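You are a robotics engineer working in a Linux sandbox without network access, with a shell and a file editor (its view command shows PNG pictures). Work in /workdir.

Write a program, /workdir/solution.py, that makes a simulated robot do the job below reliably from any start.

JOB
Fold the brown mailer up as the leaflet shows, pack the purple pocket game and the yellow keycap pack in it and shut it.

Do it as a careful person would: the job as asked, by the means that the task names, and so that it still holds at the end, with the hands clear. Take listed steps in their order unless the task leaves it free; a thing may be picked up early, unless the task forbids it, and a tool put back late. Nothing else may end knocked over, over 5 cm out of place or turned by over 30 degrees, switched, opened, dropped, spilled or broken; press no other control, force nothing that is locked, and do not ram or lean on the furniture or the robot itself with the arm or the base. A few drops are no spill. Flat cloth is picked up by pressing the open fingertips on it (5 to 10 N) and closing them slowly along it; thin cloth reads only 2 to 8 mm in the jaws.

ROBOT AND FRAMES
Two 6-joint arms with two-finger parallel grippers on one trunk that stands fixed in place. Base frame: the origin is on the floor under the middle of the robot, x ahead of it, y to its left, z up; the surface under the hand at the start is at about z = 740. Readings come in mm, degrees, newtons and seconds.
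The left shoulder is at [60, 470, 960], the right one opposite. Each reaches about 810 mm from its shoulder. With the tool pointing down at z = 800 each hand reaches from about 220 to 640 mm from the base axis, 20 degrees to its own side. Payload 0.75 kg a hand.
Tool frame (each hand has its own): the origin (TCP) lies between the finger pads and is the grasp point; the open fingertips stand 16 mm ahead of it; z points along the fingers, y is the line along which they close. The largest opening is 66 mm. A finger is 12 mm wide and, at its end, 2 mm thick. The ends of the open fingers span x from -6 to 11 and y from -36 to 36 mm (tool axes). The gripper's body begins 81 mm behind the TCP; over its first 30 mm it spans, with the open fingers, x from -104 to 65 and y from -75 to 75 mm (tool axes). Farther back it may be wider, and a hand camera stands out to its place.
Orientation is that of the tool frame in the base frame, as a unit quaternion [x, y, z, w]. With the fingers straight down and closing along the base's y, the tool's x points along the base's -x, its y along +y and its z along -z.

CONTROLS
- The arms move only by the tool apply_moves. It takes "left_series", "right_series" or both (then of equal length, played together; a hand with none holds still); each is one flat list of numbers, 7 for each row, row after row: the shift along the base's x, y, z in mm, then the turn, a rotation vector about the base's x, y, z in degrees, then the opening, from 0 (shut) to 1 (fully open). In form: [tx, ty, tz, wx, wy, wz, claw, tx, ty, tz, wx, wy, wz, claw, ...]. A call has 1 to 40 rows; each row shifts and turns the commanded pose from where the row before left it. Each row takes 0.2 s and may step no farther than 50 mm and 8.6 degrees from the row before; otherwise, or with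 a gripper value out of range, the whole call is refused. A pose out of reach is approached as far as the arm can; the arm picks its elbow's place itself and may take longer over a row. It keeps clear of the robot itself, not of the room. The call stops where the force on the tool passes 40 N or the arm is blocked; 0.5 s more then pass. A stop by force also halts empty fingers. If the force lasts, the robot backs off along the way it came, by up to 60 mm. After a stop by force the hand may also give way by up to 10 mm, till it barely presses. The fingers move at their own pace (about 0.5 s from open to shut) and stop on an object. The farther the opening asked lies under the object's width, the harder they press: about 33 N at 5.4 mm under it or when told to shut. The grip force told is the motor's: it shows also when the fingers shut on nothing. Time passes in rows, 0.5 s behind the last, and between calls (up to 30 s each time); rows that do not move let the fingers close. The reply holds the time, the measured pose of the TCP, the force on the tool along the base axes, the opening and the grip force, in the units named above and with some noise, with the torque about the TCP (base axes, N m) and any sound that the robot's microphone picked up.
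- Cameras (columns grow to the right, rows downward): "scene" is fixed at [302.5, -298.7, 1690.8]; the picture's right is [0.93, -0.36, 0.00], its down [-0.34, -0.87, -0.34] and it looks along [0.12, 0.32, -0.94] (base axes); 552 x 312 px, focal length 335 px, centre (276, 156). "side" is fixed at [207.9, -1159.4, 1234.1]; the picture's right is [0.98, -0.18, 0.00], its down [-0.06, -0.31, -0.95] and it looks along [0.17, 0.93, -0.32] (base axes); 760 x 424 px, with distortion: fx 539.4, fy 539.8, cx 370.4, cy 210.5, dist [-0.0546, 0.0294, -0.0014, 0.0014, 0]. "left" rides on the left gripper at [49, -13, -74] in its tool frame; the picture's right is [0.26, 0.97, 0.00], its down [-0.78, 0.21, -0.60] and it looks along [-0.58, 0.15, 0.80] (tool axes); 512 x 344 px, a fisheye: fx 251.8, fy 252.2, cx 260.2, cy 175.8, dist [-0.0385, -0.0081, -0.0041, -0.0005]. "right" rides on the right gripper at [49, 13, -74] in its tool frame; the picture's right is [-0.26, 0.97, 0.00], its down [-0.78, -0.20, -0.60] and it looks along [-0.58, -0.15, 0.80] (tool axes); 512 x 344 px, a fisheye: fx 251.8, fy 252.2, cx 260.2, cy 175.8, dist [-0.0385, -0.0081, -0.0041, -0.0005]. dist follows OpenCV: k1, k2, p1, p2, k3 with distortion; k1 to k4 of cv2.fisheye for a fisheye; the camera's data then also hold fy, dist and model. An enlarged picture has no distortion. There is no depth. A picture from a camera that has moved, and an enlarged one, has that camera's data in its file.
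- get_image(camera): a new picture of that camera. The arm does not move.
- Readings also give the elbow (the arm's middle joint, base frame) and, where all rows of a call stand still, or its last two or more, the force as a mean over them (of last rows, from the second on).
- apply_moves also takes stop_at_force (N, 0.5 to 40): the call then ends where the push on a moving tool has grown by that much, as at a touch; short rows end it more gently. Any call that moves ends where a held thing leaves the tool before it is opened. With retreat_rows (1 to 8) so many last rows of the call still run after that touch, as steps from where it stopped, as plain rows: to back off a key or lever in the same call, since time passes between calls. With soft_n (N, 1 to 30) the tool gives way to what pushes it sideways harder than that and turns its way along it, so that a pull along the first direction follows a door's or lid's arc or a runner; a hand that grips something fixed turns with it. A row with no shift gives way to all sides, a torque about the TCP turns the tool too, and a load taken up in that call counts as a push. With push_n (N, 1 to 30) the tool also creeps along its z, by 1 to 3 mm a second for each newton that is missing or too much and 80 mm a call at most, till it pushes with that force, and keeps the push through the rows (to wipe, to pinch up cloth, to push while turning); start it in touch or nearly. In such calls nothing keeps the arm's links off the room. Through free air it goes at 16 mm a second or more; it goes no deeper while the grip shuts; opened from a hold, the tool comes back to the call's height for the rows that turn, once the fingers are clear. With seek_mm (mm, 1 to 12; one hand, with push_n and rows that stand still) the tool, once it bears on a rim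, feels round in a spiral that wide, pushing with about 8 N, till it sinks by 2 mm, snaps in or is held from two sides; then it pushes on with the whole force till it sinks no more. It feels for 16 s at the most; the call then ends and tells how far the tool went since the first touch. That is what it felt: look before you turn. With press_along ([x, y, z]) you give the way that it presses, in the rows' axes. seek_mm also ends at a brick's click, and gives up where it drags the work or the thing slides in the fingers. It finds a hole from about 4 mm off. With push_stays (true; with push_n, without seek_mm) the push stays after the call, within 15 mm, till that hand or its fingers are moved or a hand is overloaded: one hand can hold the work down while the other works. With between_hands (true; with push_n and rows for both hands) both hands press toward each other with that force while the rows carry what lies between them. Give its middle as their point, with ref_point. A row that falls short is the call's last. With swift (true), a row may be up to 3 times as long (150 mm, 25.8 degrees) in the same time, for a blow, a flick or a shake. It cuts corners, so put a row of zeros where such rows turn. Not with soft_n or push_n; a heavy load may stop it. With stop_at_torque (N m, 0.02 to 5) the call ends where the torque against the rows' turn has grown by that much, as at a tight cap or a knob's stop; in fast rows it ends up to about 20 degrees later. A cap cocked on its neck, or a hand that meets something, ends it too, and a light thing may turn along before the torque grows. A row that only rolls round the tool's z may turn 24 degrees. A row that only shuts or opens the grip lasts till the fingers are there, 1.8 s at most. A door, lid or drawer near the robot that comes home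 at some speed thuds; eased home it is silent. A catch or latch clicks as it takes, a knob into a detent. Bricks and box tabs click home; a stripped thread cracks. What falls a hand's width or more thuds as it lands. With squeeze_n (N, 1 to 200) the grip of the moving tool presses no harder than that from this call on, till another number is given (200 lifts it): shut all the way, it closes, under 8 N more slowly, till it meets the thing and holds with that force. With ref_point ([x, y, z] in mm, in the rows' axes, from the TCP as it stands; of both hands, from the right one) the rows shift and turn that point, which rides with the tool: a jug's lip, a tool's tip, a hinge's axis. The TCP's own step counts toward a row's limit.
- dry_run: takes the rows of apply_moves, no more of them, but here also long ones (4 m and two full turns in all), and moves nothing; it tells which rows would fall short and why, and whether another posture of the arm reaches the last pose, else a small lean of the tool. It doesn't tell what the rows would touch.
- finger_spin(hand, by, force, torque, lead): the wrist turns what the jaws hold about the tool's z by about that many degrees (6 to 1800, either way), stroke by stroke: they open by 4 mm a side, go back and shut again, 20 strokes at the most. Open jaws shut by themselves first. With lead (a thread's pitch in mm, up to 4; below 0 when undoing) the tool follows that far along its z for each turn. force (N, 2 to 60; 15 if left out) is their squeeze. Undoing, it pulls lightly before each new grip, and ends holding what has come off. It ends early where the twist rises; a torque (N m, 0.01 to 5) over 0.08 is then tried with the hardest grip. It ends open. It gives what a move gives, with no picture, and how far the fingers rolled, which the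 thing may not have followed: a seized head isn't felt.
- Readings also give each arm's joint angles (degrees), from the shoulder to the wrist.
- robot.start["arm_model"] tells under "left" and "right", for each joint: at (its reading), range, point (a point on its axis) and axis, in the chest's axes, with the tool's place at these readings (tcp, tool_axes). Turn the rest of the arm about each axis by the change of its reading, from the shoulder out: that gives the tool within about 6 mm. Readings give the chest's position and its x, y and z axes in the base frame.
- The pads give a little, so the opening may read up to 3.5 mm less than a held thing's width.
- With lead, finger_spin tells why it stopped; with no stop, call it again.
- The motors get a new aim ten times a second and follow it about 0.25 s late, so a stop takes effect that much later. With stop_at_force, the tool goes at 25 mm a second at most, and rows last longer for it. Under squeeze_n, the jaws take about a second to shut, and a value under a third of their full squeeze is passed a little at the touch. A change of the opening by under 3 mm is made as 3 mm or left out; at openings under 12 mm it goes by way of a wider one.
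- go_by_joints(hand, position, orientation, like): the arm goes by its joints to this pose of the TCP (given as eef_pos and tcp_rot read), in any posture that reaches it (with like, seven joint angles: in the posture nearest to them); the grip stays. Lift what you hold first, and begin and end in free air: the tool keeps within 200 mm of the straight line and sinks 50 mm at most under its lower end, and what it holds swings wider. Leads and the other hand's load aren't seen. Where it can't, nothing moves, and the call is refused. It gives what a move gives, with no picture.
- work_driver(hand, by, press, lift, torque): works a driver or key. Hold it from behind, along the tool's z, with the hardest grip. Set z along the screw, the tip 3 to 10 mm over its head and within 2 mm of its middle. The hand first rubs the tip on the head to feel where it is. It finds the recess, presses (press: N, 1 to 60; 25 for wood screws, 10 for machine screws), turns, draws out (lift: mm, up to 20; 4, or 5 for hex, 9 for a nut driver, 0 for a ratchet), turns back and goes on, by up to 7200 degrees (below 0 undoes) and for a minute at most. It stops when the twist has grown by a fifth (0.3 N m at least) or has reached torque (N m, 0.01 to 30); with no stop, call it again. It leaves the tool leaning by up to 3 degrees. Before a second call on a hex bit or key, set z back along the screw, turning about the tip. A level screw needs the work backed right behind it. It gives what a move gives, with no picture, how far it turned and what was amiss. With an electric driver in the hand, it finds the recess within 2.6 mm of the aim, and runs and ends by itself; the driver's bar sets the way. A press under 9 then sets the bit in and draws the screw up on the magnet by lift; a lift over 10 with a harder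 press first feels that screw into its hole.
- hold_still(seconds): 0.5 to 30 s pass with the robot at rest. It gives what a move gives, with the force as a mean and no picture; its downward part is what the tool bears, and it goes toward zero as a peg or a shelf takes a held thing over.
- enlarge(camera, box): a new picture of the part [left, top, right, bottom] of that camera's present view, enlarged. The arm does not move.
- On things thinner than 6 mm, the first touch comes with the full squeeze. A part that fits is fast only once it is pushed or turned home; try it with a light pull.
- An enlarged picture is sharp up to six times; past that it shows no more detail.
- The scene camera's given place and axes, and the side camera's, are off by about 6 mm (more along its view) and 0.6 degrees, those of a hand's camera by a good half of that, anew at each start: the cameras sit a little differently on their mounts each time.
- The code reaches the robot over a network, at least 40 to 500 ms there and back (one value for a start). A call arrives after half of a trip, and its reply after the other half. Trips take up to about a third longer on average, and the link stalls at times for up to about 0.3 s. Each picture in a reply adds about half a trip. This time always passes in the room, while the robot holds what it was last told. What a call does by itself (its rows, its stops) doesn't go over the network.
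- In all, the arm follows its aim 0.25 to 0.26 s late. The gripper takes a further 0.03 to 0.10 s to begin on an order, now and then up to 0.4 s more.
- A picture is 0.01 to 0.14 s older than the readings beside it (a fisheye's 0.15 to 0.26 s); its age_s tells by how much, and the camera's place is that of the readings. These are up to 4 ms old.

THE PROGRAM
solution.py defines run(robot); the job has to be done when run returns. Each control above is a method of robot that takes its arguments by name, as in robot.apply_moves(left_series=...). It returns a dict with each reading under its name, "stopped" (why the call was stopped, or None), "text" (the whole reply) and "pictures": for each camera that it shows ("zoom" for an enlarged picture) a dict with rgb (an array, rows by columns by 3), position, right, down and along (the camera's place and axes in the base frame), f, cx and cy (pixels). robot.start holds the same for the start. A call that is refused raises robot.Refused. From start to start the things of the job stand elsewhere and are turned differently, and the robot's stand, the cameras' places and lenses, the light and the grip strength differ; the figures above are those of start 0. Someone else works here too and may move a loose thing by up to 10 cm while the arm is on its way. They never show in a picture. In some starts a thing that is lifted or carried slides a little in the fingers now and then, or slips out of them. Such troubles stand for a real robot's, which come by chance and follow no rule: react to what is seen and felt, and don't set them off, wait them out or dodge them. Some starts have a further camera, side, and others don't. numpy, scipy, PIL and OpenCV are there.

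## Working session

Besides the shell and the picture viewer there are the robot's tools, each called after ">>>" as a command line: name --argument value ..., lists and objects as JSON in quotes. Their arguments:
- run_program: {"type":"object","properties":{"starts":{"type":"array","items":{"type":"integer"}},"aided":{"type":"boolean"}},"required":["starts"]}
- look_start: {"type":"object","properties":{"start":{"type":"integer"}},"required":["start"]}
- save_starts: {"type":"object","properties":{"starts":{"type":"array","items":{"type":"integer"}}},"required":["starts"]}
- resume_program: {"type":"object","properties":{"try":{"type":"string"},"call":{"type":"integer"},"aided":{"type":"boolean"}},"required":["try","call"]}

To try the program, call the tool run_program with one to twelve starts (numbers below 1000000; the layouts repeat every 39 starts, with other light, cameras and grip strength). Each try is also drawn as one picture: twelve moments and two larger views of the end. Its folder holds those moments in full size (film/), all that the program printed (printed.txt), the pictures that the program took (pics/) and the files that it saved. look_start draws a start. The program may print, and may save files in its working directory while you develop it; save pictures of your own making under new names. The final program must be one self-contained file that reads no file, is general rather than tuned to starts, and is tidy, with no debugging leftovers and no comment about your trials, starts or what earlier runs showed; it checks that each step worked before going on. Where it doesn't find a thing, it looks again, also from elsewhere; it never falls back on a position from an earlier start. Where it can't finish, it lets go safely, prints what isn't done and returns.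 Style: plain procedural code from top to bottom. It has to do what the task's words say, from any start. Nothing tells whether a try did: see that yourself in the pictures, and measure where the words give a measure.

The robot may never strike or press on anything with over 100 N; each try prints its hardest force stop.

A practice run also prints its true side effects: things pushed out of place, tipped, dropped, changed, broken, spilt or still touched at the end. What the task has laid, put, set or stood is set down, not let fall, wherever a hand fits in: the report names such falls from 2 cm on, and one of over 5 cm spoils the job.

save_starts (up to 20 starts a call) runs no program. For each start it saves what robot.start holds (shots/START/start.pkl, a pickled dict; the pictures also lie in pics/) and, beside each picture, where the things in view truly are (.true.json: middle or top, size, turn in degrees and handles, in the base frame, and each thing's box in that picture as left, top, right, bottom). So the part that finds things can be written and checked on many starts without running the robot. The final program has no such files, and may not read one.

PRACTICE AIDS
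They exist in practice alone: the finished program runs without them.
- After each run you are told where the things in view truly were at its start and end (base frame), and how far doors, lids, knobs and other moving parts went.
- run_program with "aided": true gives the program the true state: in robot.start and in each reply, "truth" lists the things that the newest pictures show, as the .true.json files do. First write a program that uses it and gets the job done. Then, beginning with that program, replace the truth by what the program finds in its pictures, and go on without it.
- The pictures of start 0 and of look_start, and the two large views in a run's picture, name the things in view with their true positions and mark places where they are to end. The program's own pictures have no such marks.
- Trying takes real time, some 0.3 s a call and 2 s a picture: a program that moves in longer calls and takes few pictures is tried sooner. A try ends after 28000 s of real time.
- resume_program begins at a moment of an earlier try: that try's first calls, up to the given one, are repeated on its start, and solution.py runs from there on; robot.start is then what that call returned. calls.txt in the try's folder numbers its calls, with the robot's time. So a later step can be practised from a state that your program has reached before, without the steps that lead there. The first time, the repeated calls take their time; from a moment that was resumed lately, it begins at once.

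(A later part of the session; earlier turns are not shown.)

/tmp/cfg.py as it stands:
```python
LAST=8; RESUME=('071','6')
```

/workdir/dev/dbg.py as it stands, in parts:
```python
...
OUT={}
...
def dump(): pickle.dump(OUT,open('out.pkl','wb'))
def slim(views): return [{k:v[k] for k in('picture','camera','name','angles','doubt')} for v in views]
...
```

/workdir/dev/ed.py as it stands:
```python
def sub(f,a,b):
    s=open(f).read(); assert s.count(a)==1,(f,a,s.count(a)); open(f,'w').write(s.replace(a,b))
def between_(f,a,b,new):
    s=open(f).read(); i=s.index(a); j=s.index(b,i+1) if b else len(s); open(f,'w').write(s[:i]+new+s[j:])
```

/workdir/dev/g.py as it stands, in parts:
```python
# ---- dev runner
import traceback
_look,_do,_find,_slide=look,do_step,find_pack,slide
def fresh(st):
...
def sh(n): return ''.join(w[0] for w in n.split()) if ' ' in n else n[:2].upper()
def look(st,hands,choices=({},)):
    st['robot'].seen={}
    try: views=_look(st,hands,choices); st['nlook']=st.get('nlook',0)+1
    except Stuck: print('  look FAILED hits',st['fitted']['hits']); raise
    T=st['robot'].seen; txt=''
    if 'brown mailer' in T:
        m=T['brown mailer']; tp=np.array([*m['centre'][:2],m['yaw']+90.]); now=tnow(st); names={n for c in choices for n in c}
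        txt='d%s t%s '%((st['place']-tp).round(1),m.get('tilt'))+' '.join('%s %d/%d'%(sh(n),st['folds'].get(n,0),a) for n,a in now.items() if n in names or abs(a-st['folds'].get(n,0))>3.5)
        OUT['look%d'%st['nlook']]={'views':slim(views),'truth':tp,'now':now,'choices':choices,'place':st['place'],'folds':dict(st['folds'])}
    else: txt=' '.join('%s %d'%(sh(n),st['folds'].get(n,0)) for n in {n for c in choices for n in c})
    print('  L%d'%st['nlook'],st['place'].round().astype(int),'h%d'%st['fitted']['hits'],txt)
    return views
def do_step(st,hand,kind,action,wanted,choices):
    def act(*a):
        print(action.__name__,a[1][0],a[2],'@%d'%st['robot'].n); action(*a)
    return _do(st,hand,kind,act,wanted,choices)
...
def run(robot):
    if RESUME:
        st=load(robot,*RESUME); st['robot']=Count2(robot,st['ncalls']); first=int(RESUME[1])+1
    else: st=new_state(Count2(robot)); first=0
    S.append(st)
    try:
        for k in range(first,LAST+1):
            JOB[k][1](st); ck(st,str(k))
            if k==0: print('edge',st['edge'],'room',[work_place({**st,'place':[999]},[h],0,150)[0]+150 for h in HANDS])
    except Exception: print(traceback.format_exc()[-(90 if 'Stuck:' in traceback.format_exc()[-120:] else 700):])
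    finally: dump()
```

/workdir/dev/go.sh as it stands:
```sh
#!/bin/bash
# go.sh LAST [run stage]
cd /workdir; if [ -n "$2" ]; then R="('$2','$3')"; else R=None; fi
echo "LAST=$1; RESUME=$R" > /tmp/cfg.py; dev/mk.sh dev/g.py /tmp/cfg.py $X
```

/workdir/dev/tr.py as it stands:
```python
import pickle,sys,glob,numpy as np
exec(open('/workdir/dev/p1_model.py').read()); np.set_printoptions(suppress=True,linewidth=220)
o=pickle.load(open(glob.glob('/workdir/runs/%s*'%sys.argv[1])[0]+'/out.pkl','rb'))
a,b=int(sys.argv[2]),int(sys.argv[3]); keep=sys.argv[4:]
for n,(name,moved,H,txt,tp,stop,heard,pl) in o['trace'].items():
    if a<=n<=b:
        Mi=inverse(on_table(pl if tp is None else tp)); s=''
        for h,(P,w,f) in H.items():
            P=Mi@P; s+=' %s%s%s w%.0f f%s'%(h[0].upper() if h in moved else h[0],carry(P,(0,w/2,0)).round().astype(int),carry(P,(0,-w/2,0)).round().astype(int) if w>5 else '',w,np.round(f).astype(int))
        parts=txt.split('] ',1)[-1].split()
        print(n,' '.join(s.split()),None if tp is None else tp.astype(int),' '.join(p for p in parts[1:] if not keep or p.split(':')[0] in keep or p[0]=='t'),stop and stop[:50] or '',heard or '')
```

View /workdir/runs/072_start20/film.png

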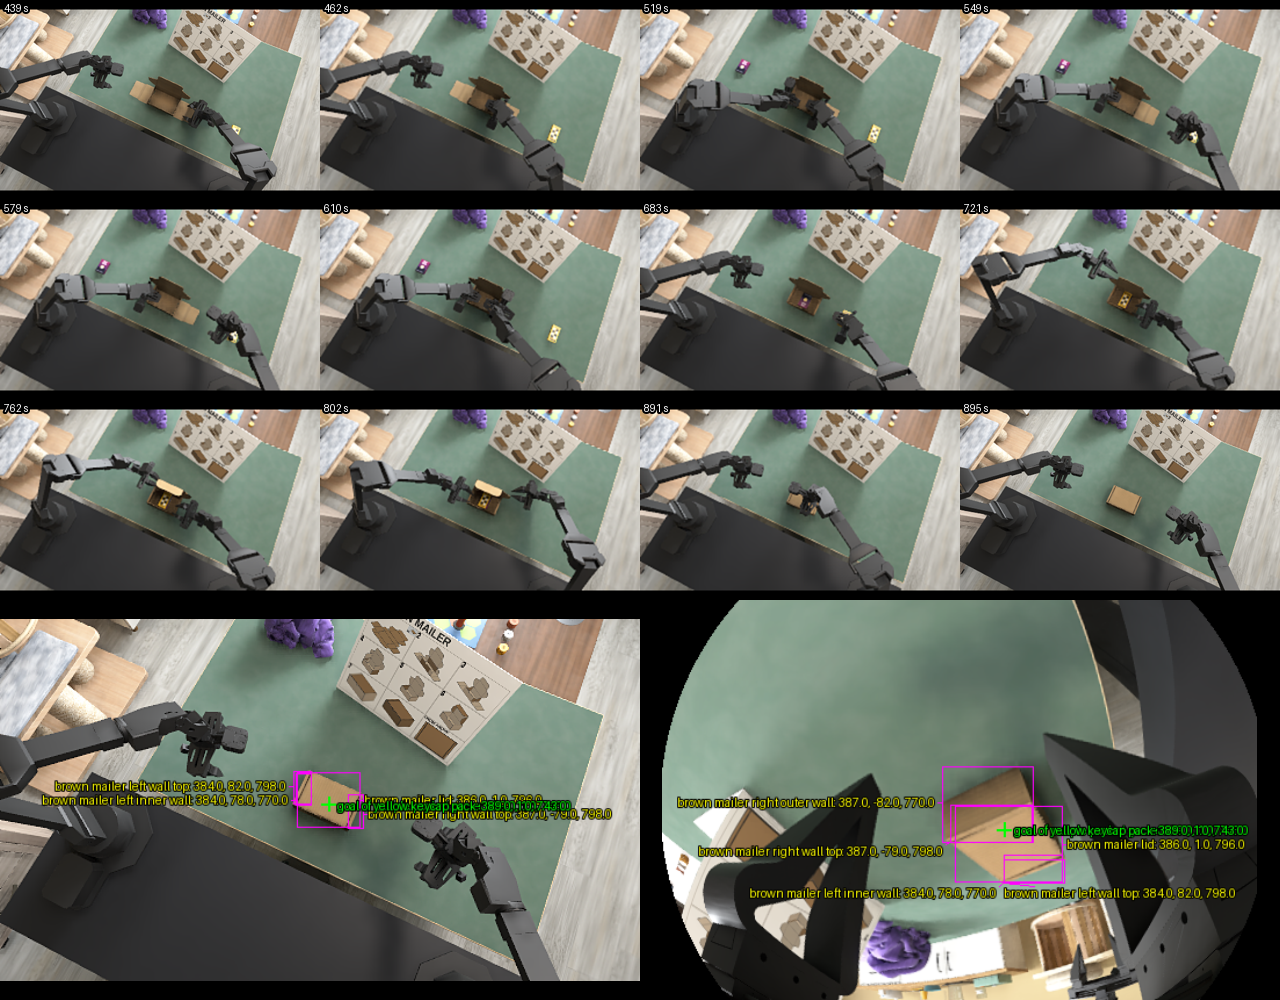

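```bash
cd /workdir/dev; python3 tr.py 072 311 319 B L lw; python3 tr.py 072 354 371 B L T F lw rw; ls /workdir/runs/072_start20; cat mk.sh
```

```text
311 L[ 89 116 101][ 69 119 101] w20 f[ 0 0 -1] r[ -7 -64 57][-44 -65 56] w37 f[ 1 2 18] [386  -3  -2] t0 B:89 L:0 lw:1  
312 L[ 69 108 95][ 50 111 95] w20 f[-1 1 -2] r[ -7 -65 57][-44 -66 56] w37 f[ 1 1 19] [386  -2  -2] t0 L:2 lw:7  
313 L[ 62 101 96][ 39 104 96] w23 f[ 5 0 -3] r[ -8 -66 56][-45 -65 56] w37 f[ 0 -1 21] [385  -2  -1] t1 L:5 lw:20  
314 L[ 70 84 105][ 29 87 104] w40 f[ 7 1 -1] r[ -8 -67 56][-45 -66 56] w38 f[ 1 -1 21] [384  -1   0] t1 L:6 lw:53  
315 L[ 72 71 106][ 20 72 106] w52 f[ 0 1 -1] r[ -8 -67 56][-45 -66 56] w38 f[ 1 -1 21] [384  -1   0] t1 L:1 lw:91  
316 L[ 61 44 108][ 47 45 108] w14 f[ 1 0 -2] r[ -8 -66 56][-45 -65 56] w38 f[ 1 -1 20] [384  -2   0] t1 L:-3 lw:161  
317 l[ 60 44 108][ 46 44 108] w14 f[1 0 0] r[ -8 -66 56][-45 -65 56] w38 f[-1 0 20] [384  -2   0] t1 L:-3 lw:160  
318 L[ 65 164 137][ 30 165 138] w35 f[-3 1 -1] r[ -8 -66 56][-45 -65 56] w38 f[ 2 1 18] [384  -2   0] t0 B:89 L:-1 lw:93  
319 L[-17 269 169][-80 252 173] w66 f[ 1 1 -2] r[ -8 -66 56][-45 -65 56] w38 f[ 1 2 19] [384  -2   0] t0 B:89 L:-1  
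355 l[-43 83 60][-9 84 60] w34 f[-1 -2 21] R[ 28 19 198][ 73 19 190] w46 f[5 4 1] [383   0   0] t2 F:89 B:89 T:67 lw:93 rw:92  
356 l[-43 83 60][-9 84 60] w34 f[ 0 -1 20] R[ 26 17 178][ 72 18 169] w46 f[-2 -2 -2] [383   0   0] t2 F:89 B:89 T:71 lw:93 rw:92  
357 l[-43 83 60][-9 84 61] w34 f[ 1 -2 21] R[ -7 20 159][ 38 21 152] w46 f[-1 -2 0] [383   0   0] t2 F:89 B:91 L:10 T:87 lw:93 rw:92  
358 l[-43 84 59][-9 84 59] w34 f[ 1 -1 21] R[-20 17 149][ 22 18 143] w43 f[3 2 0] [383   0   0] t0 F:89 B:91 L:19 T:82 lw:93 rw:92  
359 l[-43 84 59][-9 85 59] w34 f[ 1 -2 19] R[-43 17 107][ -1 18 118] w43 f[3 7 2] [382   0   0] t0 F:89 B:91 L:42 T:93 lw:93 rw:92  
360 l[-43 84 59][-9 85 59] w34 f[ 1 -1 20] R[-35 16 89][-10 17 111] w34 f[-2 -2 2] [382   0   0] t0 F:89 B:91 L:48 T:118 lw:93 rw:92  
361 l[-43 84 59][-9 85 59] w34 f[ 0 -2 21] R[-39 18 70][-17 18 95] w33 f[-1 2 2] [382   0   0] t0 F:89 B:91 L:61 T:120 lw:93 rw:92  
362 l[-44 84 59][-10 85 59] w34 f[ 1 -2 20] R[-43 15 67][-21 16 83] w28 f[-2 5 2] [383   0   0] t0 F:89 B:90 L:71 T:116 lw:93 rw:92  
363 L[-46 156 125][-12 156 125] w34 f[ 0 0 -2] r[-45 15 66][-23 15 83] w28 f[-1 2 2] [390  -2   1] t0 F:89 B:90 L:72 T:110 lw:93 rw:92  
364 L[-17 271 169][-81 255 173] w66 f[-1 1 0] r[-46 15 66][-23 15 82] w28 f[-2 0 1] [390  -2   1] t0 F:89 B:90 L:72 T:109 lw:93 rw:92  
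365 l[-14 266 169][-78 251 173] w66 f[ 1 -1 2] R[-50 15 70][-26 15 77] w25 f[2 5 1] [387   2   1] t0 F:89 B:91 L:77 T:99 lw:93 rw:92 stopped in row 4 (right hand): the held thing left 
366 L[-14 268 168][-78 253 172] w66 f[-2 1 1] R[-55 14 69][-30 14 69] w25 f[4 7 2] [385   1   1] t0 F:89 B:91 L:82 T:96 lw:93 rw:92  
367 l[-14 268 168][-78 253 172] w66 f[-1 0 0] R[-54 15 65][-30 15 61] w25 f[-3 -4 1] [385   1   1] t0 F:89 B:91 L:89 T:90 lw:93 rw:92  
368 l[-14 268 168][-78 253 172] w66 f[-1 1 0] R[-55 14 61][-30 14 58] w25 f[ 0 -1 6] [385   1   1] t0 F:89 B:91 L:91 T:88 lw:93 rw:92  
369 l[-13 268 168][-77 253 172] w66 f[0 2 0] r[-55 14 61][-30 14 58] w25 f[0 0 6] [385   1   1] t0 F:89 B:91 L:91 T:88 lw:93 rw:92  
370 l[-14 267 168][-78 252 172] w66 f[-1 0 -1] R[-56 -11 137][-31 -12 133] w25 f[5 7 1] [385   1   1] t0 F:89 B:91 L:91 T:88 lw:93 rw:92  
371 l[-14 267 168][-78 252 172] w66 f[0 1 1] R[ -87 -252 170][ -24 -270 165] w66 f[-1 0 -1] [385   1   1] t0 L:91 lw:93 rw:92  
calls.txt
ck_7.pkl
ck_8.pkl
film
film.png
out.pkl
pics
printed.txt
solution.py
#!/bin/bash
cd /workdir; cat dev/p[0-9]_*.py dev/dbg.py "$@" > solution.py; python3 -m py_compile solution.py
```

```bash
cd /workdir/dev; cat > /tmp/e.py <<'EOF'
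import sys; sys.path.insert(0,'/workdir/dev')
from ed import *
sub('g.py',"import traceback\n","""import traceback,builtins
LOG=open('log.txt','w'); ACTS=[]
def print(*a): builtins.print(*a,file=LOG,flush=True)
""")
sub('g.py',"""print(action.__name__,a[1][0],a[2],'@%d'%st['robot'].n); action(*a)""","""print(action.__name__,a[1][0],a[2],'@%d'%st['robot'].n); ACTS.append(action.__name__+':'+sh(a[2])); action(*a)""")
sub('g.py',"    st['robot'].seen={}\n","    st['robot'].seen={}; before=(st['place'],dict(st['folds']))\n")
sub('g.py',"""        OUT['look%d'%st['nlook']]={'views':slim(views),'truth':tp,'now':now,'choices':choices,'place':st['place'],'folds':dict(st['folds'])}
    else: txt=' '.join('%s %d'%(sh(n),st['folds'].get(n,0)) for n in {n for c in choices for n in c})
""","""    else: tp,now=st['place'],{}; txt=' '.join('%s %d'%(sh(n),st['folds'].get(n,0)) for n in {n for c in choices for n in c})
    OUT['look%d'%st['nlook']]={'views':slim(views),'truth':tp,'now':now,'choices':choices,'place':st['place'],'folds':dict(st['folds']),'before':before}
""")
sub('g.py',"""    except Exception: print(traceback.format_exc()[-(90 if 'Stuck:' in traceback.format_exc()[-120:] else 700):])
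    finally: dump()""","""        end='DONE'
    except Exception: print(traceback.format_exc()[-900:]); end='FAILED in %d: '%k+traceback.format_exc().splitlines()[-1][-90:]
    finally: dump()
    builtins.print(end,'retries',{a:ACTS.count(a) for a in ACTS if ACTS.count(a)>1},list(st['lenses']),st.get('lead'))""")
EOF
python3 /tmp/e.py; ./go.sh 8
```

```text
(no output)
```

>>> run_program --starts '[22,12,21,1]' --aided true

```text
start 22: the program ran to its end; ended at 1001 s after 427 calls; force stops 0; side effects: none; picture: runs/073_start22/film.png
truly, at the start (base frame, mm): brown mailer middle [239.0, -50.0, 741.0], turned -83.0 degrees; purple pocket game middle [334.0, 266.0, 748.0], turned 170.0 degrees; brown mailer inside top [243.0, -50.0, 743.0], turned -83.0 degrees; yellow keycap pack middle [313.0, -324.0, 748.0], turned -136.0 degrees; brown mailer right back ear middle [330.0, -142.0, 741.0], turned to 0.0 degrees (shut 90.0, open 0.0); brown mailer right lid wing middle [410.0, -122.0, 741.0], turned to 0.0 degrees (shut 90.0, open 0.0); brown mailer right inner wall middle [260.0, -224.0, 741.0], turned to 0.0 degrees (shut 90.0, open 0.0); brown mailer right wall top middle [256.0, -193.0, 741.0], turned to 0.0 degrees (shut 90.0, open 0.0); brown mailer right outer wall middle [252.0, -161.0, 741.0], turned to -0.0 degrees (shut 90.0, open 0.0); brown mailer left back ear middle [305.0, 62.0, 741.0], turned to 0.0 degrees (shut 90.0, open 0.0); brown mailer left lid wing middle [387.0, 62.0, 741.0], turned to 0.0 degrees (shut 90.0, open 0.0); brown mailer back wall middle [319.0, -40.0, 741.0], turned to -0.0 degrees (shut 90.0, open 0.0); brown mailer lid middle [398.0, -30.0, 741.0], turned to -0.0 degrees (shut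 90.0, open 0.0); brown mailer left outer wall middle [225.0, 61.0, 741.0], turned to -0.0 degrees (shut 90.0, open 0.0); brown mailer left wall top middle [221.0, 93.0, 741.0], turned to 0.0 degrees (shut 90.0, open 0.0); brown mailer left inner wall middle [217.0, 124.0, 741.0], turned to 0.0 degrees (shut 90.0, open 0.0)
truly, at the end (base frame, mm): brown mailer middle [364.0, -4.0, 741.0], turned -90.0 degrees; purple pocket game middle [364.0, -1.0, 751.0], turned -90.0 degrees; brown mailer inside top [368.0, -4.0, 743.0], turned -90.0 degrees; yellow keycap pack middle [367.0, -4.0, 768.0], turned 91.0 degrees; brown mailer right wall top middle [364.0, -84.0, 798.0], turned to 94.5 degrees (shut 90.0, open 0.0); brown mailer left wall top middle [364.0, 76.0, 798.0], turned to 94.0 degrees (shut 90.0, open 0.0); brown mailer right outer wall middle [364.0, -87.0, 770.0], turned to 89.5 degrees (shut 90.0, open 0.0); brown mailer right front ear middle [334.0, -84.0, 769.0], turned to 89.5 degrees (shut 90.0, open 0.0); brown mailer left outer wall middle [364.0, 80.0, 770.0], turned to 89.5 degrees (shut 90.0, open 0.0); brown mailer left front ear middle [334.0, 76.0, 769.0], turned to 89.4 degrees (shut 90.0, open 0.0); brown mailer right inner wall middle [364.0, -80.0, 770.0], turned to 84.8 degrees (shut 90.0, open 0.0); brown mailer right lid wing middle [365.0, -75.0, 775.0], turned to 92.6 degrees (shut 90.0, open 0.0); brown mailer left lid wing middle [365.0, 69.0, 775.0], turned to 88.9 degrees (shut 90.0, open 0.0); brown mailer left inner wall middle [364.0, 73.0, 770.0], turned to 85.3 degrees (shut 90.0, open 0.0); brown mailer right back ear middle [393.0, -84.0, 768.0], turned to 89.5 degrees (shut 90.0, open 0.0); brown mailer left back ear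 middle [393.0, 76.0, 768.0], turned to 89.5 degrees (shut 90.0, open 0.0)
truly, parts that move: brown mailer right back ear turns from 90 (shut) to 0 (open) degrees: 0 at the start, -36 to 159.5 on the way, 89.5 at the end; brown mailer right lid wing turns from 90 (shut) to 0 (open) degrees: 0 at the start, 0 to 158.7 on the way, 92.6 at the end; brown mailer right inner wall turns from 90 (shut) to 0 (open) degrees: 0 at the start, 0 to 107 on the way, 84.8 at the end; brown mailer right wall top turns from 90 (shut) to 0 (open) degrees: 0 at the start, -0.4 to 95.1 on the way, 94.5 at the end; brown mailer right outer wall turns from 90 (shut) to 0 (open) degrees: -0 at the start, -0.3 to 90.6 on the way, 89.5 at the end; brown mailer left back ear turns from 90 (shut) to 0 (open) degrees: 0 at the start, -36 to 160.2 on the way, 89.5 at the end; brown mailer left lid wing turns from 90 (shut) to 0 (open) degrees: 0 at the start, -5.1 to 153.5 on the way, 88.9 at the end; brown mailer back wall turns from 90 (shut) to 0 (open) degrees: -0 at the start, -0.1 to 150.8 on the way, 91.1 at the end
DONE retries {} ['scene', 'right', 'left', 'side'] left

start 12: the program ran to its end; ended at 760 s after 315 calls; force stops 1, the hardest at 40 N; side effects: mailer is still touched; mailer right side is still touched; picture: runs/073_start12/film.png
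truly, at the start (base frame, mm): brown mailer middle [384.0, -27.0, 741.0], turned -56.0 degrees; purple pocket game middle [378.0, 184.0, 748.0], turned -2.0 degrees; brown mailer inside top [387.0, -24.0, 743.0], turned -56.0 degrees; yellow keycap pack middle [386.0, -367.0, 748.0], turned -178.0 degrees; brown mailer left outer wall middle [321.0, 67.0, 741.0], turned to -0.0 degrees (shut 90.0, open 0.0); brown mailer right front ear middle [375.0, -156.0, 741.0], turned to -0.0 degrees (shut 90.0, open 0.0); brown mailer left wall top middle [304.0, 93.0, 741.0], turned to 0.0 degrees (shut 90.0, open 0.0); brown mailer left back ear middle [393.0, 103.0, 741.0], turned to 0.0 degrees (shut 90.0, open 0.0); brown mailer front wall middle [317.0, -71.0, 741.0], turned to 0.0 degrees (shut 90.0, open 0.0); brown mailer left inner wall middle [286.0, 119.0, 741.0], turned to 0.0 degrees (shut 90.0, open 0.0); brown mailer left front ear middle [260.0, 15.0, 741.0], turned to -0.0 degrees (shut 90.0, open 0.0); brown mailer back wall middle [451.0, 19.0, 741.0], turned to -0.0 degrees (shut 90.0, open 0.0); brown mailer right outer wall middle [446.0, -120.0, 741.0], turned to -0.0 degrees (shut 90.0, open 0.0); brown mailer left lid wing middle [466.0, 140.0, 741.0], turned to 0.0 degrees (shut 90.0, open 0.0); brown mailer right wall top middle [464.0, -146.0, 741.0], turned to 0.0 degrees (shut 90.0, open 0.0); brown mailer right inner wall middle [481.0, -172.0, 741.0], turned to 0.0 degrees (shut 90.0, open 0.0)
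truly, at the end (base frame, mm): brown mailer middle [374.0, 16.0, 741.0], turned -94.0 degrees; purple pocket game middle [380.0, 425.0, 748.0], turned -90.0 degrees; brown mailer inside top [378.0, 16.0, 743.0], turned -94.0 degrees; yellow keycap pack middle [381.0, -425.0, 748.0], turned -91.0 degrees; brown mailer right outer wall middle [365.0, -96.0, 743.0], turned to 2.7 degrees (shut 90.0, open 0.0); brown mailer right front ear middle [333.0, -66.0, 772.0], turned to 78.2 degrees (shut 90.0, open 0.0); brown mailer right back ear middle [400.0, -69.0, 771.0], turned to 81.4 degrees (shut 90.0, open 0.0); brown mailer right wall top middle [363.0, -127.0, 744.0], turned to 0.8 degrees (shut 90.0, open 0.0); brown mailer right inner wall middle [361.0, -158.0, 746.0], turned to -0.1 degrees (shut 90.0, open 0.0); brown mailer front wall middle [317.0, 21.0, 769.0], turned to 81.1 degrees (shut 90.0, open 0.0); brown mailer right lid wing middle [429.0, -81.0, 850.0], turned to 5.9 degrees (shut 90.0, open 0.0); brown mailer back wall middle [429.0, 12.0, 770.0], turned to 84.0 degrees (shut 90.0, open 0.0); brown mailer lid middle [438.0, 11.0, 849.0], turned to -0.1 degrees (shut 90.0, open 0.0); brown mailer left front ear middle [346.0, 100.0, 772.0], turned to 85.3 degrees (shut 90.0, open 0.0); brown mailer left back ear middle [413.0, 95.0, 771.0], turned to 86.2 degrees (shut 90.0, open 0.0); brown mailer left inner wall middle [382.0, 125.0, 816.0], turned to 59.6 degrees (shut 90.0, open 0.0)
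truly, parts that move: brown mailer left outer wall turns from 90 (shut) to 0 (open) degrees: -0 at the start, -0.4 to 90.8 on the way, 56.7 at the end; brown mailer right front ear turns from 90 (shut) to 0 (open) degrees: -0 at the start, -27.8 to 158 on the way, 78.2 at the end; brown mailer left wall top turns from 90 (shut) to 0 (open) degrees: 0 at the start, -0.5 to 28.9 on the way, 9 at the end; brown mailer left back ear turns from 90 (shut) to 0 (open) degrees: 0 at the start, -41.2 to 157.1 on the way, 86.2 at the end; brown mailer front wall turns from 90 (shut) to 0 (open) degrees: 0 at the start, 0 to 148.6 on the way, 81.1 at the end; brown mailer left inner wall turns from 90 (shut) to 0 (open) degrees: 0 at the start, 0 to 127.9 on the way, 59.6 at the end; brown mailer left front ear turns from 90 (shut) to 0 (open) degrees: -0 at the start, -27.8 to 160.6 on the way, 85.3 at the end; brown mailer back wall turns from 90 (shut) to 0 (open) degrees: -0 at the start, -0.1 to 152.2 on the way, 84 at the end
FAILED in 5: <run_path>.Stuck: the left outer panel would not fold retries {'roll_side:lo': 4, 'hook:li': 2} ['scene', 'right', 'left', 'side'] right

start 21: the program ran to its end; ended at 951 s after 395 calls; force stops 0; side effects: none; picture: runs/073_start21/film.png
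truly, at the start (base frame, mm): brown mailer middle [239.0, 41.0, 741.0], turned -86.0 degrees; purple pocket game middle [269.0, 309.0, 748.0], turned -76.0 degrees; brown mailer inside top [243.0, 42.0, 743.0], turned -86.0 degrees; yellow keycap pack middle [281.0, -313.0, 748.0], turned -80.0 degrees; brown mailer left lid wing middle [394.0, 144.0, 741.0], turned to 0.0 degrees (shut 90.0, open 0.0); brown mailer left back ear middle [312.0, 149.0, 741.0], turned to 0.0 degrees (shut 90.0, open 0.0); brown mailer lid middle [399.0, 52.0, 741.0], turned to -0.0 degrees (shut 90.0, open 0.0); brown mailer back wall middle [320.0, 46.0, 741.0], turned to -0.0 degrees (shut 90.0, open 0.0); brown mailer left outer wall middle [232.0, 153.0, 741.0], turned to -0.0 degrees (shut 90.0, open 0.0); brown mailer left wall top middle [230.0, 185.0, 741.0], turned to 0.0 degrees (shut 90.0, open 0.0); brown mailer left inner wall middle [228.0, 216.0, 741.0], turned to 0.0 degrees (shut 90.0, open 0.0); brown mailer tuck flap middle [474.0, 56.0, 741.0], turned to -0.0 degrees (shut 90.0, open 0.0); brown mailer right back ear middle [325.0, -56.0, 741.0], turned to 0.0 degrees (shut 90.0, open 0.0); brown mailer right inner wall middle [250.0, -134.0, 741.0], turned to 0.0 degrees (shut 90.0, open 0.0); brown mailer right wall top middle [248.0, -102.0, 741.0], turned to 0.0 degrees (shut 90.0, open 0.0); brown mailer right outer wall middle [246.0, -71.0, 741.0], turned to -0.0 degrees (shut 90.0, open 0.0)
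truly, at the end (base frame, mm): brown mailer middle [384.0, 2.0, 741.0], turned -88.0 degrees; purple pocket game middle [382.0, 2.0, 751.0], turned -88.0 degrees; brown mailer inside top [388.0, 2.0, 743.0], turned -88.0 degrees; yellow keycap pack middle [387.0, 1.0, 768.0], turned -88.0 degrees; brown mailer left wall top middle [381.0, 82.0, 798.0], turned to 93.9 degrees (shut 90.0, open 0.0); brown mailer right wall top middle [386.0, -78.0, 798.0], turned to 94.6 degrees (shut 90.0, open 0.0); brown mailer left outer wall middle [381.0, 86.0, 770.0], turned to 89.5 degrees (shut 90.0, open 0.0); brown mailer right outer wall middle [386.0, -81.0, 770.0], turned to 89.5 degrees (shut 90.0, open 0.0); brown mailer left inner wall middle [381.0, 78.0, 770.0], turned to 85.3 degrees (shut 90.0, open 0.0); brown mailer left lid wing middle [382.0, 74.0, 775.0], turned to 91.5 degrees (shut 90.0, open 0.0); brown mailer right inner wall middle [386.0, -74.0, 770.0], turned to 84.7 degrees (shut 90.0, open 0.0); brown mailer right lid wing middle [387.0, -69.0, 775.0], turned to 91.2 degrees (shut 90.0, open 0.0); brown mailer left back ear middle [410.0, 83.0, 768.0], turned to 89.5 degrees (shut 90.0, open 0.0); brown mailer right back ear middle [415.0, -77.0, 768.0], turned to 89.5 degrees (shut 90.0, open 0.0); brown mailer lid middle [384.0, 2.0, 796.0], turned to 91.5 degrees (shut 90.0, open 0.0); brown mailer front wall middle [331.0, 0.0, 770.0], turned to 89.3 degrees (shut 90.0, open 0.0)
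truly, parts that move: brown mailer left lid wing turns from 90 (shut) to 0 (open) degrees: 0 at the start, -6.3 to 157.2 on the way, 91.5 at the end; brown mailer left back ear turns from 90 (shut) to 0 (open) degrees: 0 at the start, -40 to 160.7 on the way, 89.5 at the end; brown mailer lid turns from 90 (shut) to 0 (open) degrees: -0 at the start, -2.5 to 91.5 on the way, 91.5 at the end; brown mailer back wall turns from 90 (shut) to 0 (open) degrees: -0 at the start, -0.1 to 151.9 on the way, 91.1 at the end; brown mailer left outer wall turns from 90 (shut) to 0 (open) degrees: -0 at the start, -0.4 to 90.5 on the way, 89.5 at the end; brown mailer left wall top turns from 90 (shut) to 0 (open) degrees: 0 at the start, 0 to 98.9 on the way, 93.9 at the end; brown mailer left inner wall turns from 90 (shut) to 0 (open) degrees: 0 at the start, 0 to 107 on the way, 85.3 at the end; brown mailer tuck flap turns from 90 (shut) to 0 (open) degrees: -0 at the start, -0 to 120.8 on the way, 88.1 at the end
DONE retries {} ['scene', 'right', 'left', 'side'] left

start 1: the program ran to its end; ended at 124 s after 64 calls; force stops 0; side effects: none; picture: runs/073_start1/film.png
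truly, at the start (base frame, mm): brown mailer middle [292.0, -172.0, 741.0], turned -72.0 degrees; purple pocket game middle [256.0, 206.0, 748.0], turned -117.0 degrees; brown mailer inside top [296.0, -171.0, 743.0], turned -72.0 degrees; yellow keycap pack middle [287.0, -443.0, 748.0], turned 126.0 degrees; brown mailer left wall top middle [247.0, -35.0, 741.0], turned to 0.0 degrees (shut 90.0, open 0.0); brown mailer left inner wall middle [237.0, -6.0, 741.0], turned to 0.0 degrees (shut 90.0, open 0.0); brown mailer left back ear middle [335.0, -49.0, 741.0], turned to 0.0 degrees (shut 90.0, open 0.0); brown mailer left outer wall middle [257.0, -66.0, 741.0], turned to -0.0 degrees (shut 90.0, open 0.0); brown mailer right inner wall middle [348.0, -338.0, 741.0], turned to 0.0 degrees (shut 90.0, open 0.0); brown mailer right wall top middle [338.0, -308.0, 741.0], turned to 0.0 degrees (shut 90.0, open 0.0); brown mailer left lid wing middle [416.0, -33.0, 741.0], turned to 0.0 degrees (shut 90.0, open 0.0); brown mailer left front ear middle [184.0, -100.0, 741.0], turned to -0.0 degrees (shut 90.0, open 0.0); brown mailer back wall middle [369.0, -146.0, 741.0], turned to -0.0 degrees (shut 90.0, open 0.0); brown mailer right outer wall middle [328.0, -278.0, 741.0], turned to -0.0 degrees (shut 90.0, open 0.0); brown mailer right back ear middle [400.0, -244.0, 741.0], turned to 0.0 degrees (shut 90.0, open 0.0); brown mailer right front ear middle [249.0, -295.0, 741.0], turned to -0.0 degrees (shut 90.0, open 0.0)
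truly, at the end (base frame, mm): brown mailer middle [292.0, -172.0, 741.0], turned -72.0 degrees; purple pocket game middle [458.0, 422.0, 748.0], turned 90.0 degrees; brown mailer inside top [296.0, -171.0, 743.0], turned -72.0 degrees; yellow keycap pack middle [287.0, -443.0, 748.0], turned 126.0 degrees; brown mailer tuck flap middle [516.0, -97.0, 741.0], turned to -0.0 degrees (shut 90.0, open 0.0); mailer leaflet middle [655.0, -159.0, 873.0], turned -93.0 degrees; brown mailer lid middle [445.0, -121.0, 741.0], turned to -0.0 degrees (shut 90.0, open 0.0); brown mailer left lid wing middle [416.0, -33.0, 741.0], turned to 0.0 degrees (shut 90.0, open 0.0); brown mailer right lid wing middle [474.0, -209.0, 741.0], turned to 0.0 degrees (shut 90.0, open 0.0); brown mailer back wall middle [369.0, -146.0, 741.0], turned to -0.0 degrees (shut 90.0, open 0.0); brown mailer right back ear middle [400.0, -244.0, 741.0], turned to 0.0 degrees (shut 90.0, open 0.0); brown mailer left back ear middle [335.0, -49.0, 741.0], turned to 0.0 degrees (shut 90.0, open 0.0); brown mailer right outer wall middle [328.0, -278.0, 741.0], turned to -0.0 degrees (shut 90.0, open 0.0); brown mailer left outer wall middle [257.0, -66.0, 741.0], turned to -0.0 degrees (shut 90.0, open 0.0); brown mailer right wall top middle [338.0, -308.0, 741.0], turned to 0.0 degrees (shut 90.0, open 0.0); brown mailer left wall top middle [247.0, -35.0, 741.0], turned to 0.0 degrees (shut 90.0, open 0.0)
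truly, parts that move: brown mailer left wall top turns from 90 (shut) to 0 (open) degrees: 0 at the start, 0 to 0 on the way, 0 at the end; brown mailer left inner wall turns from 90 (shut) to 0 (open) degrees: 0 at the start, 0 to 0 on the way, 0 at the end; brown mailer left back ear turns from 90 (shut) to 0 (open) degrees: 0 at the start, 0 to 0 on the way, 0 at the end; brown mailer left outer wall turns from 90 (shut) to 0 (open) degrees: -0 at the start, -0 to -0 on the way, -0 at the end; brown mailer right inner wall turns from 90 (shut) to 0 (open) degrees: 0 at the start, 0 to 0 on the way, 0 at the end; brown mailer right wall top turns from 90 (shut) to 0 (open) degrees: 0 at the start, 0 to 0 on the way, 0 at the end; brown mailer left lid wing turns from 90 (shut) to 0 (open) degrees: 0 at the start, 0 to 0 on the way, 0 at the end; brown mailer left front ear turns from 90 (shut) to 0 (open) degrees: -0 at the start, -0 to -0 on the way, -0 at the end
FAILED in 0: <run_path>.Stuck: the keycap pack could not be picked up retries {} ['scene', 'right', 'left', 'side'] None
```

```bash
cd /workdir/runs; cut -c1-150 073_start1/log.txt | head -30; echo; cut -c1-130 073_start12/log.txt | grep -v '^  File\|^    ' | head -70
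```

```text
  pack poc True [275.1 214.5  63. ] 6.14 508 true ([256.0, 206.0, 748.0], 153.0)
  pack key True [586.6  12.5  87.8] 3.86 387 true ([287.0, -443.0, 748.0], 36.0)
  pack poc True [257.8 207.8 152.7] 1.79 223 true ([256.0, 206.0, 748.0], 153.0)
  pack poc True [257.6 208.3 152.9] 1.61 234 true ([256.0, 206.0, 748.0], 153.0)
  pack key True [585.  -51.2  88. ] 1.30 93 true ([287.0, -443.0, 748.0], 36.0)
  pack key True [587.5  12.2  88.2] 1.27 97 true ([287.0, -443.0, 748.0], 36.0)
  pack key True [587.6  11.5  87.9] 1.19 93 true ([287.0, -443.0, 748.0], 36.0)
  pack key True [587.4  11.4  88.1] 1.15 108 true ([287.0, -443.0, 748.0], 36.0)
  pack key True [586.4 -97.4  86.9] 1.08 46 true ([287.0, -443.0, 748.0], 36.0)
Traceback (most recent call last):
  File "solution.py", line 1627, in run
    JOB[k][1](st); ck(st,str(k))
    ~~~~~~~~~^^^^
  File "solution.py", line 1448, in clear_table
    set_aside(state, name)
    ~~~~~~~~~^^^^^^^^^^^^^
  File "solution.py", line 1409, in set_aside
    hand = pick(state, name)
  File "solution.py", line 1374, in pick
    raise Stuck("the " + name + " could not be picked up")
<run_path>.Stuck: the keycap pack could not be picked up


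  pack poc True [378.6 185.   88.6] 8.08 910 true ([378.0, 184.0, 748.0], 88.0)
  pack key True [ 388.7 -366.6   91.4] 6.13 737 true ([386.0, -367.0, 748.0], 92.0)
  pack poc True [379.5 185.   88.5] 1.26 138 true ([378.0, 184.0, 748.0], 88.0)
  pack key True [ 389.4 -366.4   92.1] 2.00 112 true ([386.0, -367.0, 748.0], 92.0)
CK 0 43 t 101.5
edge 214 room [np.int64(560), np.int64(560)]
  L1 [386 -27  34] h724 d[ 1.6  0.1 -0. ] t0 
  L2 [385 -26  34] h716 d[ 2.3 -0.5 -0.1] t0 
slide l [300. -65.  -8.]
  L3 [310 -80   2] h590 d[ 2.  -0.6 -0.1] t0 
  L4 [313 -80   3] h583 d[ 2.3 -0.7  0.5] t0 
  L5 [314 -80   3] h567 d[ 2.7 -0.3  0.5] t0 
slide l [300. -65.  -8.]
  L6 [300 -70  -6] h572 d[2.6 0.2 0.3] t0 
CK 1 79 t 156.6
  L7 [300 -70  -6] h610 d[ 2.5 -0.   0.5] t0 
  L8 [300 -71  -5] h600 d[ 2.  -0.   0.5] t0 
swing_back r back @87
hook r right wing @87
  L9 [302 -70  -5] h582 d[2.1 0.1 0.3] t0 
slide l [396.   0.   0.]
  L10 [387   0  -2] h571 d[ 1.7  0.6 -0.1] t1 rw 12/-1 BA 85/80
  L11 [384  -2  -3] h634 d[ 0.9 -1.1  0.1] t0 BA 78/78 rw 4/3
CK 2 115 t 248.9
  L12 [379  -3  -3] h671 d[ 1.  -1.2 -0.2] t0 
  L13 [380  -4  -3] h636 d[ 1.7 -0.9 -0.2] t0 
hook r front @127
  L14 [379  -3  -3] h625 d[ 1.5 -0.4 -0.3] t0 FR 9/12
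press_back r back @137
  L15 [379  -3  -3] h584 d[ 1.3 -0.9 -0.4] t0 lbe -12/-18 BA 87/89
press_front r front @145
  L16 [381  -3  -3] h603 d[ 1.7 -0.5 -0.2] t0 lbe -12/-18 FR 85/86
CK 3 154 t 354.8
fold_in r right front ear @154
  L17 [381  -2  -3] h585 d[ 1.6 -0.2 -0.1] t0 lbe -12/-18 rbe -12/-18
fold_in r right back ear @167
  L18 [380  -2  -3] h637 d[ 1.8 -0.8 -0.4] t0 lbe -12/-18 rbe 92/93
  L19 [380  -1  -3] h562 d[ 1.8 -0.  -0.2] t0 
  L20 [381   0  -3] h517 d[ 1.5  0.4 -0.2] t0 
fold_in l left front ear @190
  L21 [382   0  -4] h433 d[1.8 0.8 0.2] t0 
fold_in l left back ear @203
  L22 [381  -1  -4] h555 d[2.3 0.6 0.4] t0 lbe 92/91
CK 4 216 t 507.1
  L23 [381  -2  -4] h577 d[1.5 0.  0.2] t0 
  L24 [381  -2  -4] h614 d[ 1.7 -0.2  0.2] t0 
roll_side l left outer @227
hook l left inner @227
  L25 [381  -4  -4] h588 d[ 1.6  0.3 -0.3] t0 
hook l left inner @237
  L26 [381  -5  -5] h614 d[ 1.6 -0.3  0.2] t0 
   STOP 252 stopped in row 6 (left hand): the held thing left the tool; the commanded pose is now the 
   STOP 256 stopped in row 10 (left hand): the held thing left the tool; the commanded pose is now the
  L27 [381  -4  -5] h569 d[ 2.   1.2 -0.1] t0 lfe 94/88 lo 47/50
roll_side l left outer @261
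  L28 [375  24  -3] h599 d[ 1.8 -0.1 -0.4] t1 rfe 91/79 rbe 92/81 li 44/70 lt 35/6
  L29 [378  18  -3] h541 d[1.6 1.2 0.3] t0 rfe 91/78 rbe 92/81 ro 0/3 lfe 94/86 lbe 92/87
  L30 [377  18  -3] h548 d[1.5 1.  0.4] t0 rfe 91/78 rbe 92/81 lfe 94/86 lbe 92/87 li 44/70
roll_side l left outer @283
   STOP 287 stopped in row 4 (left hand): the force on the tool passed its limit at 40 N (the readings
  L31 [379  16  -4] h548 d[1.7 0.5 0.3] t0 rfe 91/78 rbe 92/81 li 42/70
  L32 [378  14  -4] h533 d[2.2 0.5 0.2] t0 rfe 91/78 rbe 92/81 ro 0/3
  L33 [378  14  -4] h580 d[2.1 0.5 0.2] t0 rfe 91/78 rbe 92/81 li 42/70
roll_side l left outer @302
   STOP 310 stopped in row 11 (left hand): the held thing left the tool; the commanded pose is now the
  L34 [375  17  -4] h516 d[0.9 1.5 0.4] t0 rfe 91/78 rbe 92/81 FR 85/81 BA 87/84 lfe 94/85 lbe 92/86 li 46/59
Traceback (most recent call last):
<run_path>.Stuck: the left outer panel would not fold
```

```bash
cd /workdir/dev; python3 tr.py 073_start12 222 257 lo lt li lfe lbe | cut -c1-190; ls /workdir/runs/073_start1/pics | head -30 | tr '\n' ' '; python3 - <<'EOF'
import cv2,glob,numpy as np
fs=sorted(glob.glob('/workdir/runs/073_start1/pics/*.png'))
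a=cv2.imread([f for f in fs if 'scene' in f][0]); b=cv2.imread([f for f in fs if 'right' in f][-1])
cv2.imwrite('m.png',np.hstack([cv2.resize(a,(608,344)),b]))
EOF
```

```text
224 l[-30 267 170][-92 246 174] w66 f[0 1 0] R[ -3 -127 4][ -2 -68 1] w60 f[ 6 6 16] [379  -2  -4] t0 lfe:92 lbe:91  
228 L[ -2 141 32][ -3 207 29] w66 f[ 0 -2 -1] r[ -3 -128 4][ -2 -68 1] w60 f[ 5 5 16] [379  -2  -4] t0 lfe:92 lbe:91 lt:1  
229 L[ -3 142 2][ -3 208 -1] w66 f[ 8 -9 12] r[ -3 -128 3][ -2 -68 1] w60 f[ 4 6 16] [379  -2  -4] t0 lfe:92 lbe:91  
230 L[ -4 145 2][ -5 201 0] w56 f[ 2 -2 13] r[ -3 -128 3][ -2 -68 1] w60 f[ 3 4 15] [379  -2  -4] t0 lfe:92 lbe:91  
231 L[ -4 145 3][ -4 193 29] w54 f[-6 10 19] r[ -3 -128 3][ -2 -68 1] w60 f[ 4 4 16] [379  -2  -4] t0 lfe:92 lbe:91 lt:3 li:29  
232 l[ -4 145 3][ -4 193 29] w54 f[-6 9 17] r[ -3 -128 3][ -3 -67 1] w60 f[ 3 4 16] [379  -3  -4] t0 lfe:92 lbe:91 lt:3 li:29  
233 L[ -2 144 105][ -3 209 102] w66 f[1 0 0] r[ -4 -126 4][ -3 -67 2] w60 f[ 2 2 17] [379  -4  -4] t0 lfe:92 li:11  
234 L[-29 270 168][-92 249 172] w66 f[ 4 -2 1] r[ -4 -127 3][ -4 -67 1] w60 f[ 2 2 16] [379  -4  -4] t0 lfe:92 lbe:91  
238 L[ -2 141 32][ -2 207 29] w66 f[-2 0 -1] r[ -4 -127 3][ -4 -67 1] w60 f[ 2 1 16] [379  -4  -4] t0 lfe:92 lbe:91 li:11  
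239 L[ -3 143 2][ -2 209 -1] w66 f[ 3 -3 11] r[ -4 -127 3][ -4 -67 1] w60 f[ 2 2 17] [379  -4  -4] t0 lfe:92 lbe:91 li:11  
240 L[ -3 146 2][ -4 201 -1] w55 f[ 3 -3 12] r[ -4 -127 3][ -4 -67 1] w60 f[ 2 2 15] [379  -4  -4] t0 lfe:92 lbe:91 li:11  
241 L[ -3 147 2][ -3 192 28] w52 f[-7 10 18] r[ -3 -127 3][ -3 -68 1] w60 f[ 1 1 16] [379  -4  -4] t0 lfe:92 lbe:91 lt:1 li:42  
242 l[ -5 146 3][ -6 192 28] w52 f[-6 11 16] r[ -1 -127 3][ -2 -68 1] w60 f[ 2 1 18] [379  -4  -5] t0 lfe:92 lbe:91 lt:1 li:42  
243 L[ -5 144 105][ -6 210 103] w66 f[-1 1 -2] r[ -1 -127 3][ -2 -67 1] w59 f[ 1 -1 18] [379  -5  -5] t0 lfe:92 li:20  
244 L[-34 271 168][-96 249 173] w66 f[ 2 -2 1] r[ -1 -127 4][ -2 -67 1] w60 f[ 0 1 18] [379  -5  -5] t0 lfe:92 lbe:91  
248 L[ -3 212 11] w0 f[-2 1 -1] r[ -1 -127 4][ -2 -67 1] w60 f[ 0 -1 18] [379  -5  -5] t0 li:20  
249 L[ 2 89 47][ 2 40 78] w57 f[2 1 0] r[ -1 -127 4][ -2 -67 1] w60 f[ 2 -1 17] [379  -5  -5] t0 lfe:92 lbe:91 lo:90 lt:22 li:52  
250 L[ 1 85 41][ 2 34 57] w54 f[1 0 1] r[ -1 -127 4][ -2 -67 1] w60 f[ 1 -1 18] [379  -5  -5] t0 lfe:92 lbe:91 lo:90 lt:22 li:81  
251 L[ 9 86 28][10 36 39] w51 f[1 0 0] r[ -1 -127 4][ -2 -68 1] w59 f[ 1 -1 17] [379  -5  -5] t0 lfe:92 lbe:91 lo:86 lt:17 li:105  
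252 L[ 9 85 17][10 43 24] w42 f[ 2 -2 -2] r[ 0 -127 4][ -2 -67 1] w59 f[2 2 5] [380  -5  -6] t0 lfe:89 lbe:89 lo:86 lt:8 li:127 stopped in row 6 (left hand): the held thing left  
253 L[ 9 84 17][ 9 43 24] w41 f[0 1 2] R[ 0 -127 4][ -2 -67 1] w59 f[-1 -4 20] [380  -5  -6] t0 lfe:89 lbe:89 lo:86 lt:8 li:127  
254 L[ 8 88 12][ 9 43 19] w45 f[-4 7 0] r[ 0 -127 5][ -2 -67 2] w60 f[-2 -3 20] [380  -5  -6] t0 lfe:88 lbe:89 lo:74 lt:1 li:83  
255 L[ 7 103 8][ 9 58 13] w45 f[ 0 2 -2] r[ 0 -126 5][ -2 -67 2] w59 f[-1 -3 19] [380  -6  -6] t0 lfe:88 lbe:89 lo:60 lt:10 li:90  
256 L[10 92 96][10 68 98] w24 f[ 1 -2 0] r[ -1 -126 5][ -2 -67 2] w59 f[2 2 5] [379  -5  -5] t0 lfe:88 lbe:89 lo:57 lt:7 li:61 stopped in row 10 (left hand): the held thing left 
257 L[12 93 96][12 69 98] w24 f[ 0 1 -2] R[ -2 -126 4][ -3 -68 1] w59 f[-1 -2 20] [379  -5  -5] t0 lfe:88 lbe:89 lo:55 lt:7 li:63  
000_left.json 000_left.png 000_right.json 000_right.png 000_scene.json 000_scene.png 000_side.json 000_side.png 002_left.json 002_left.png 003_right.json 003_right.png 006_left.json 006_left.png 007_right.json 007_right.png 009_left.json 009_left.png 010_right.json 010_right.png 013_left.json 013_left.png 014_right.json 014_right.png 016_left.json 016_left.png 017_right.json 017_right.png 019_zoom.json 019_zoom.png 
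```

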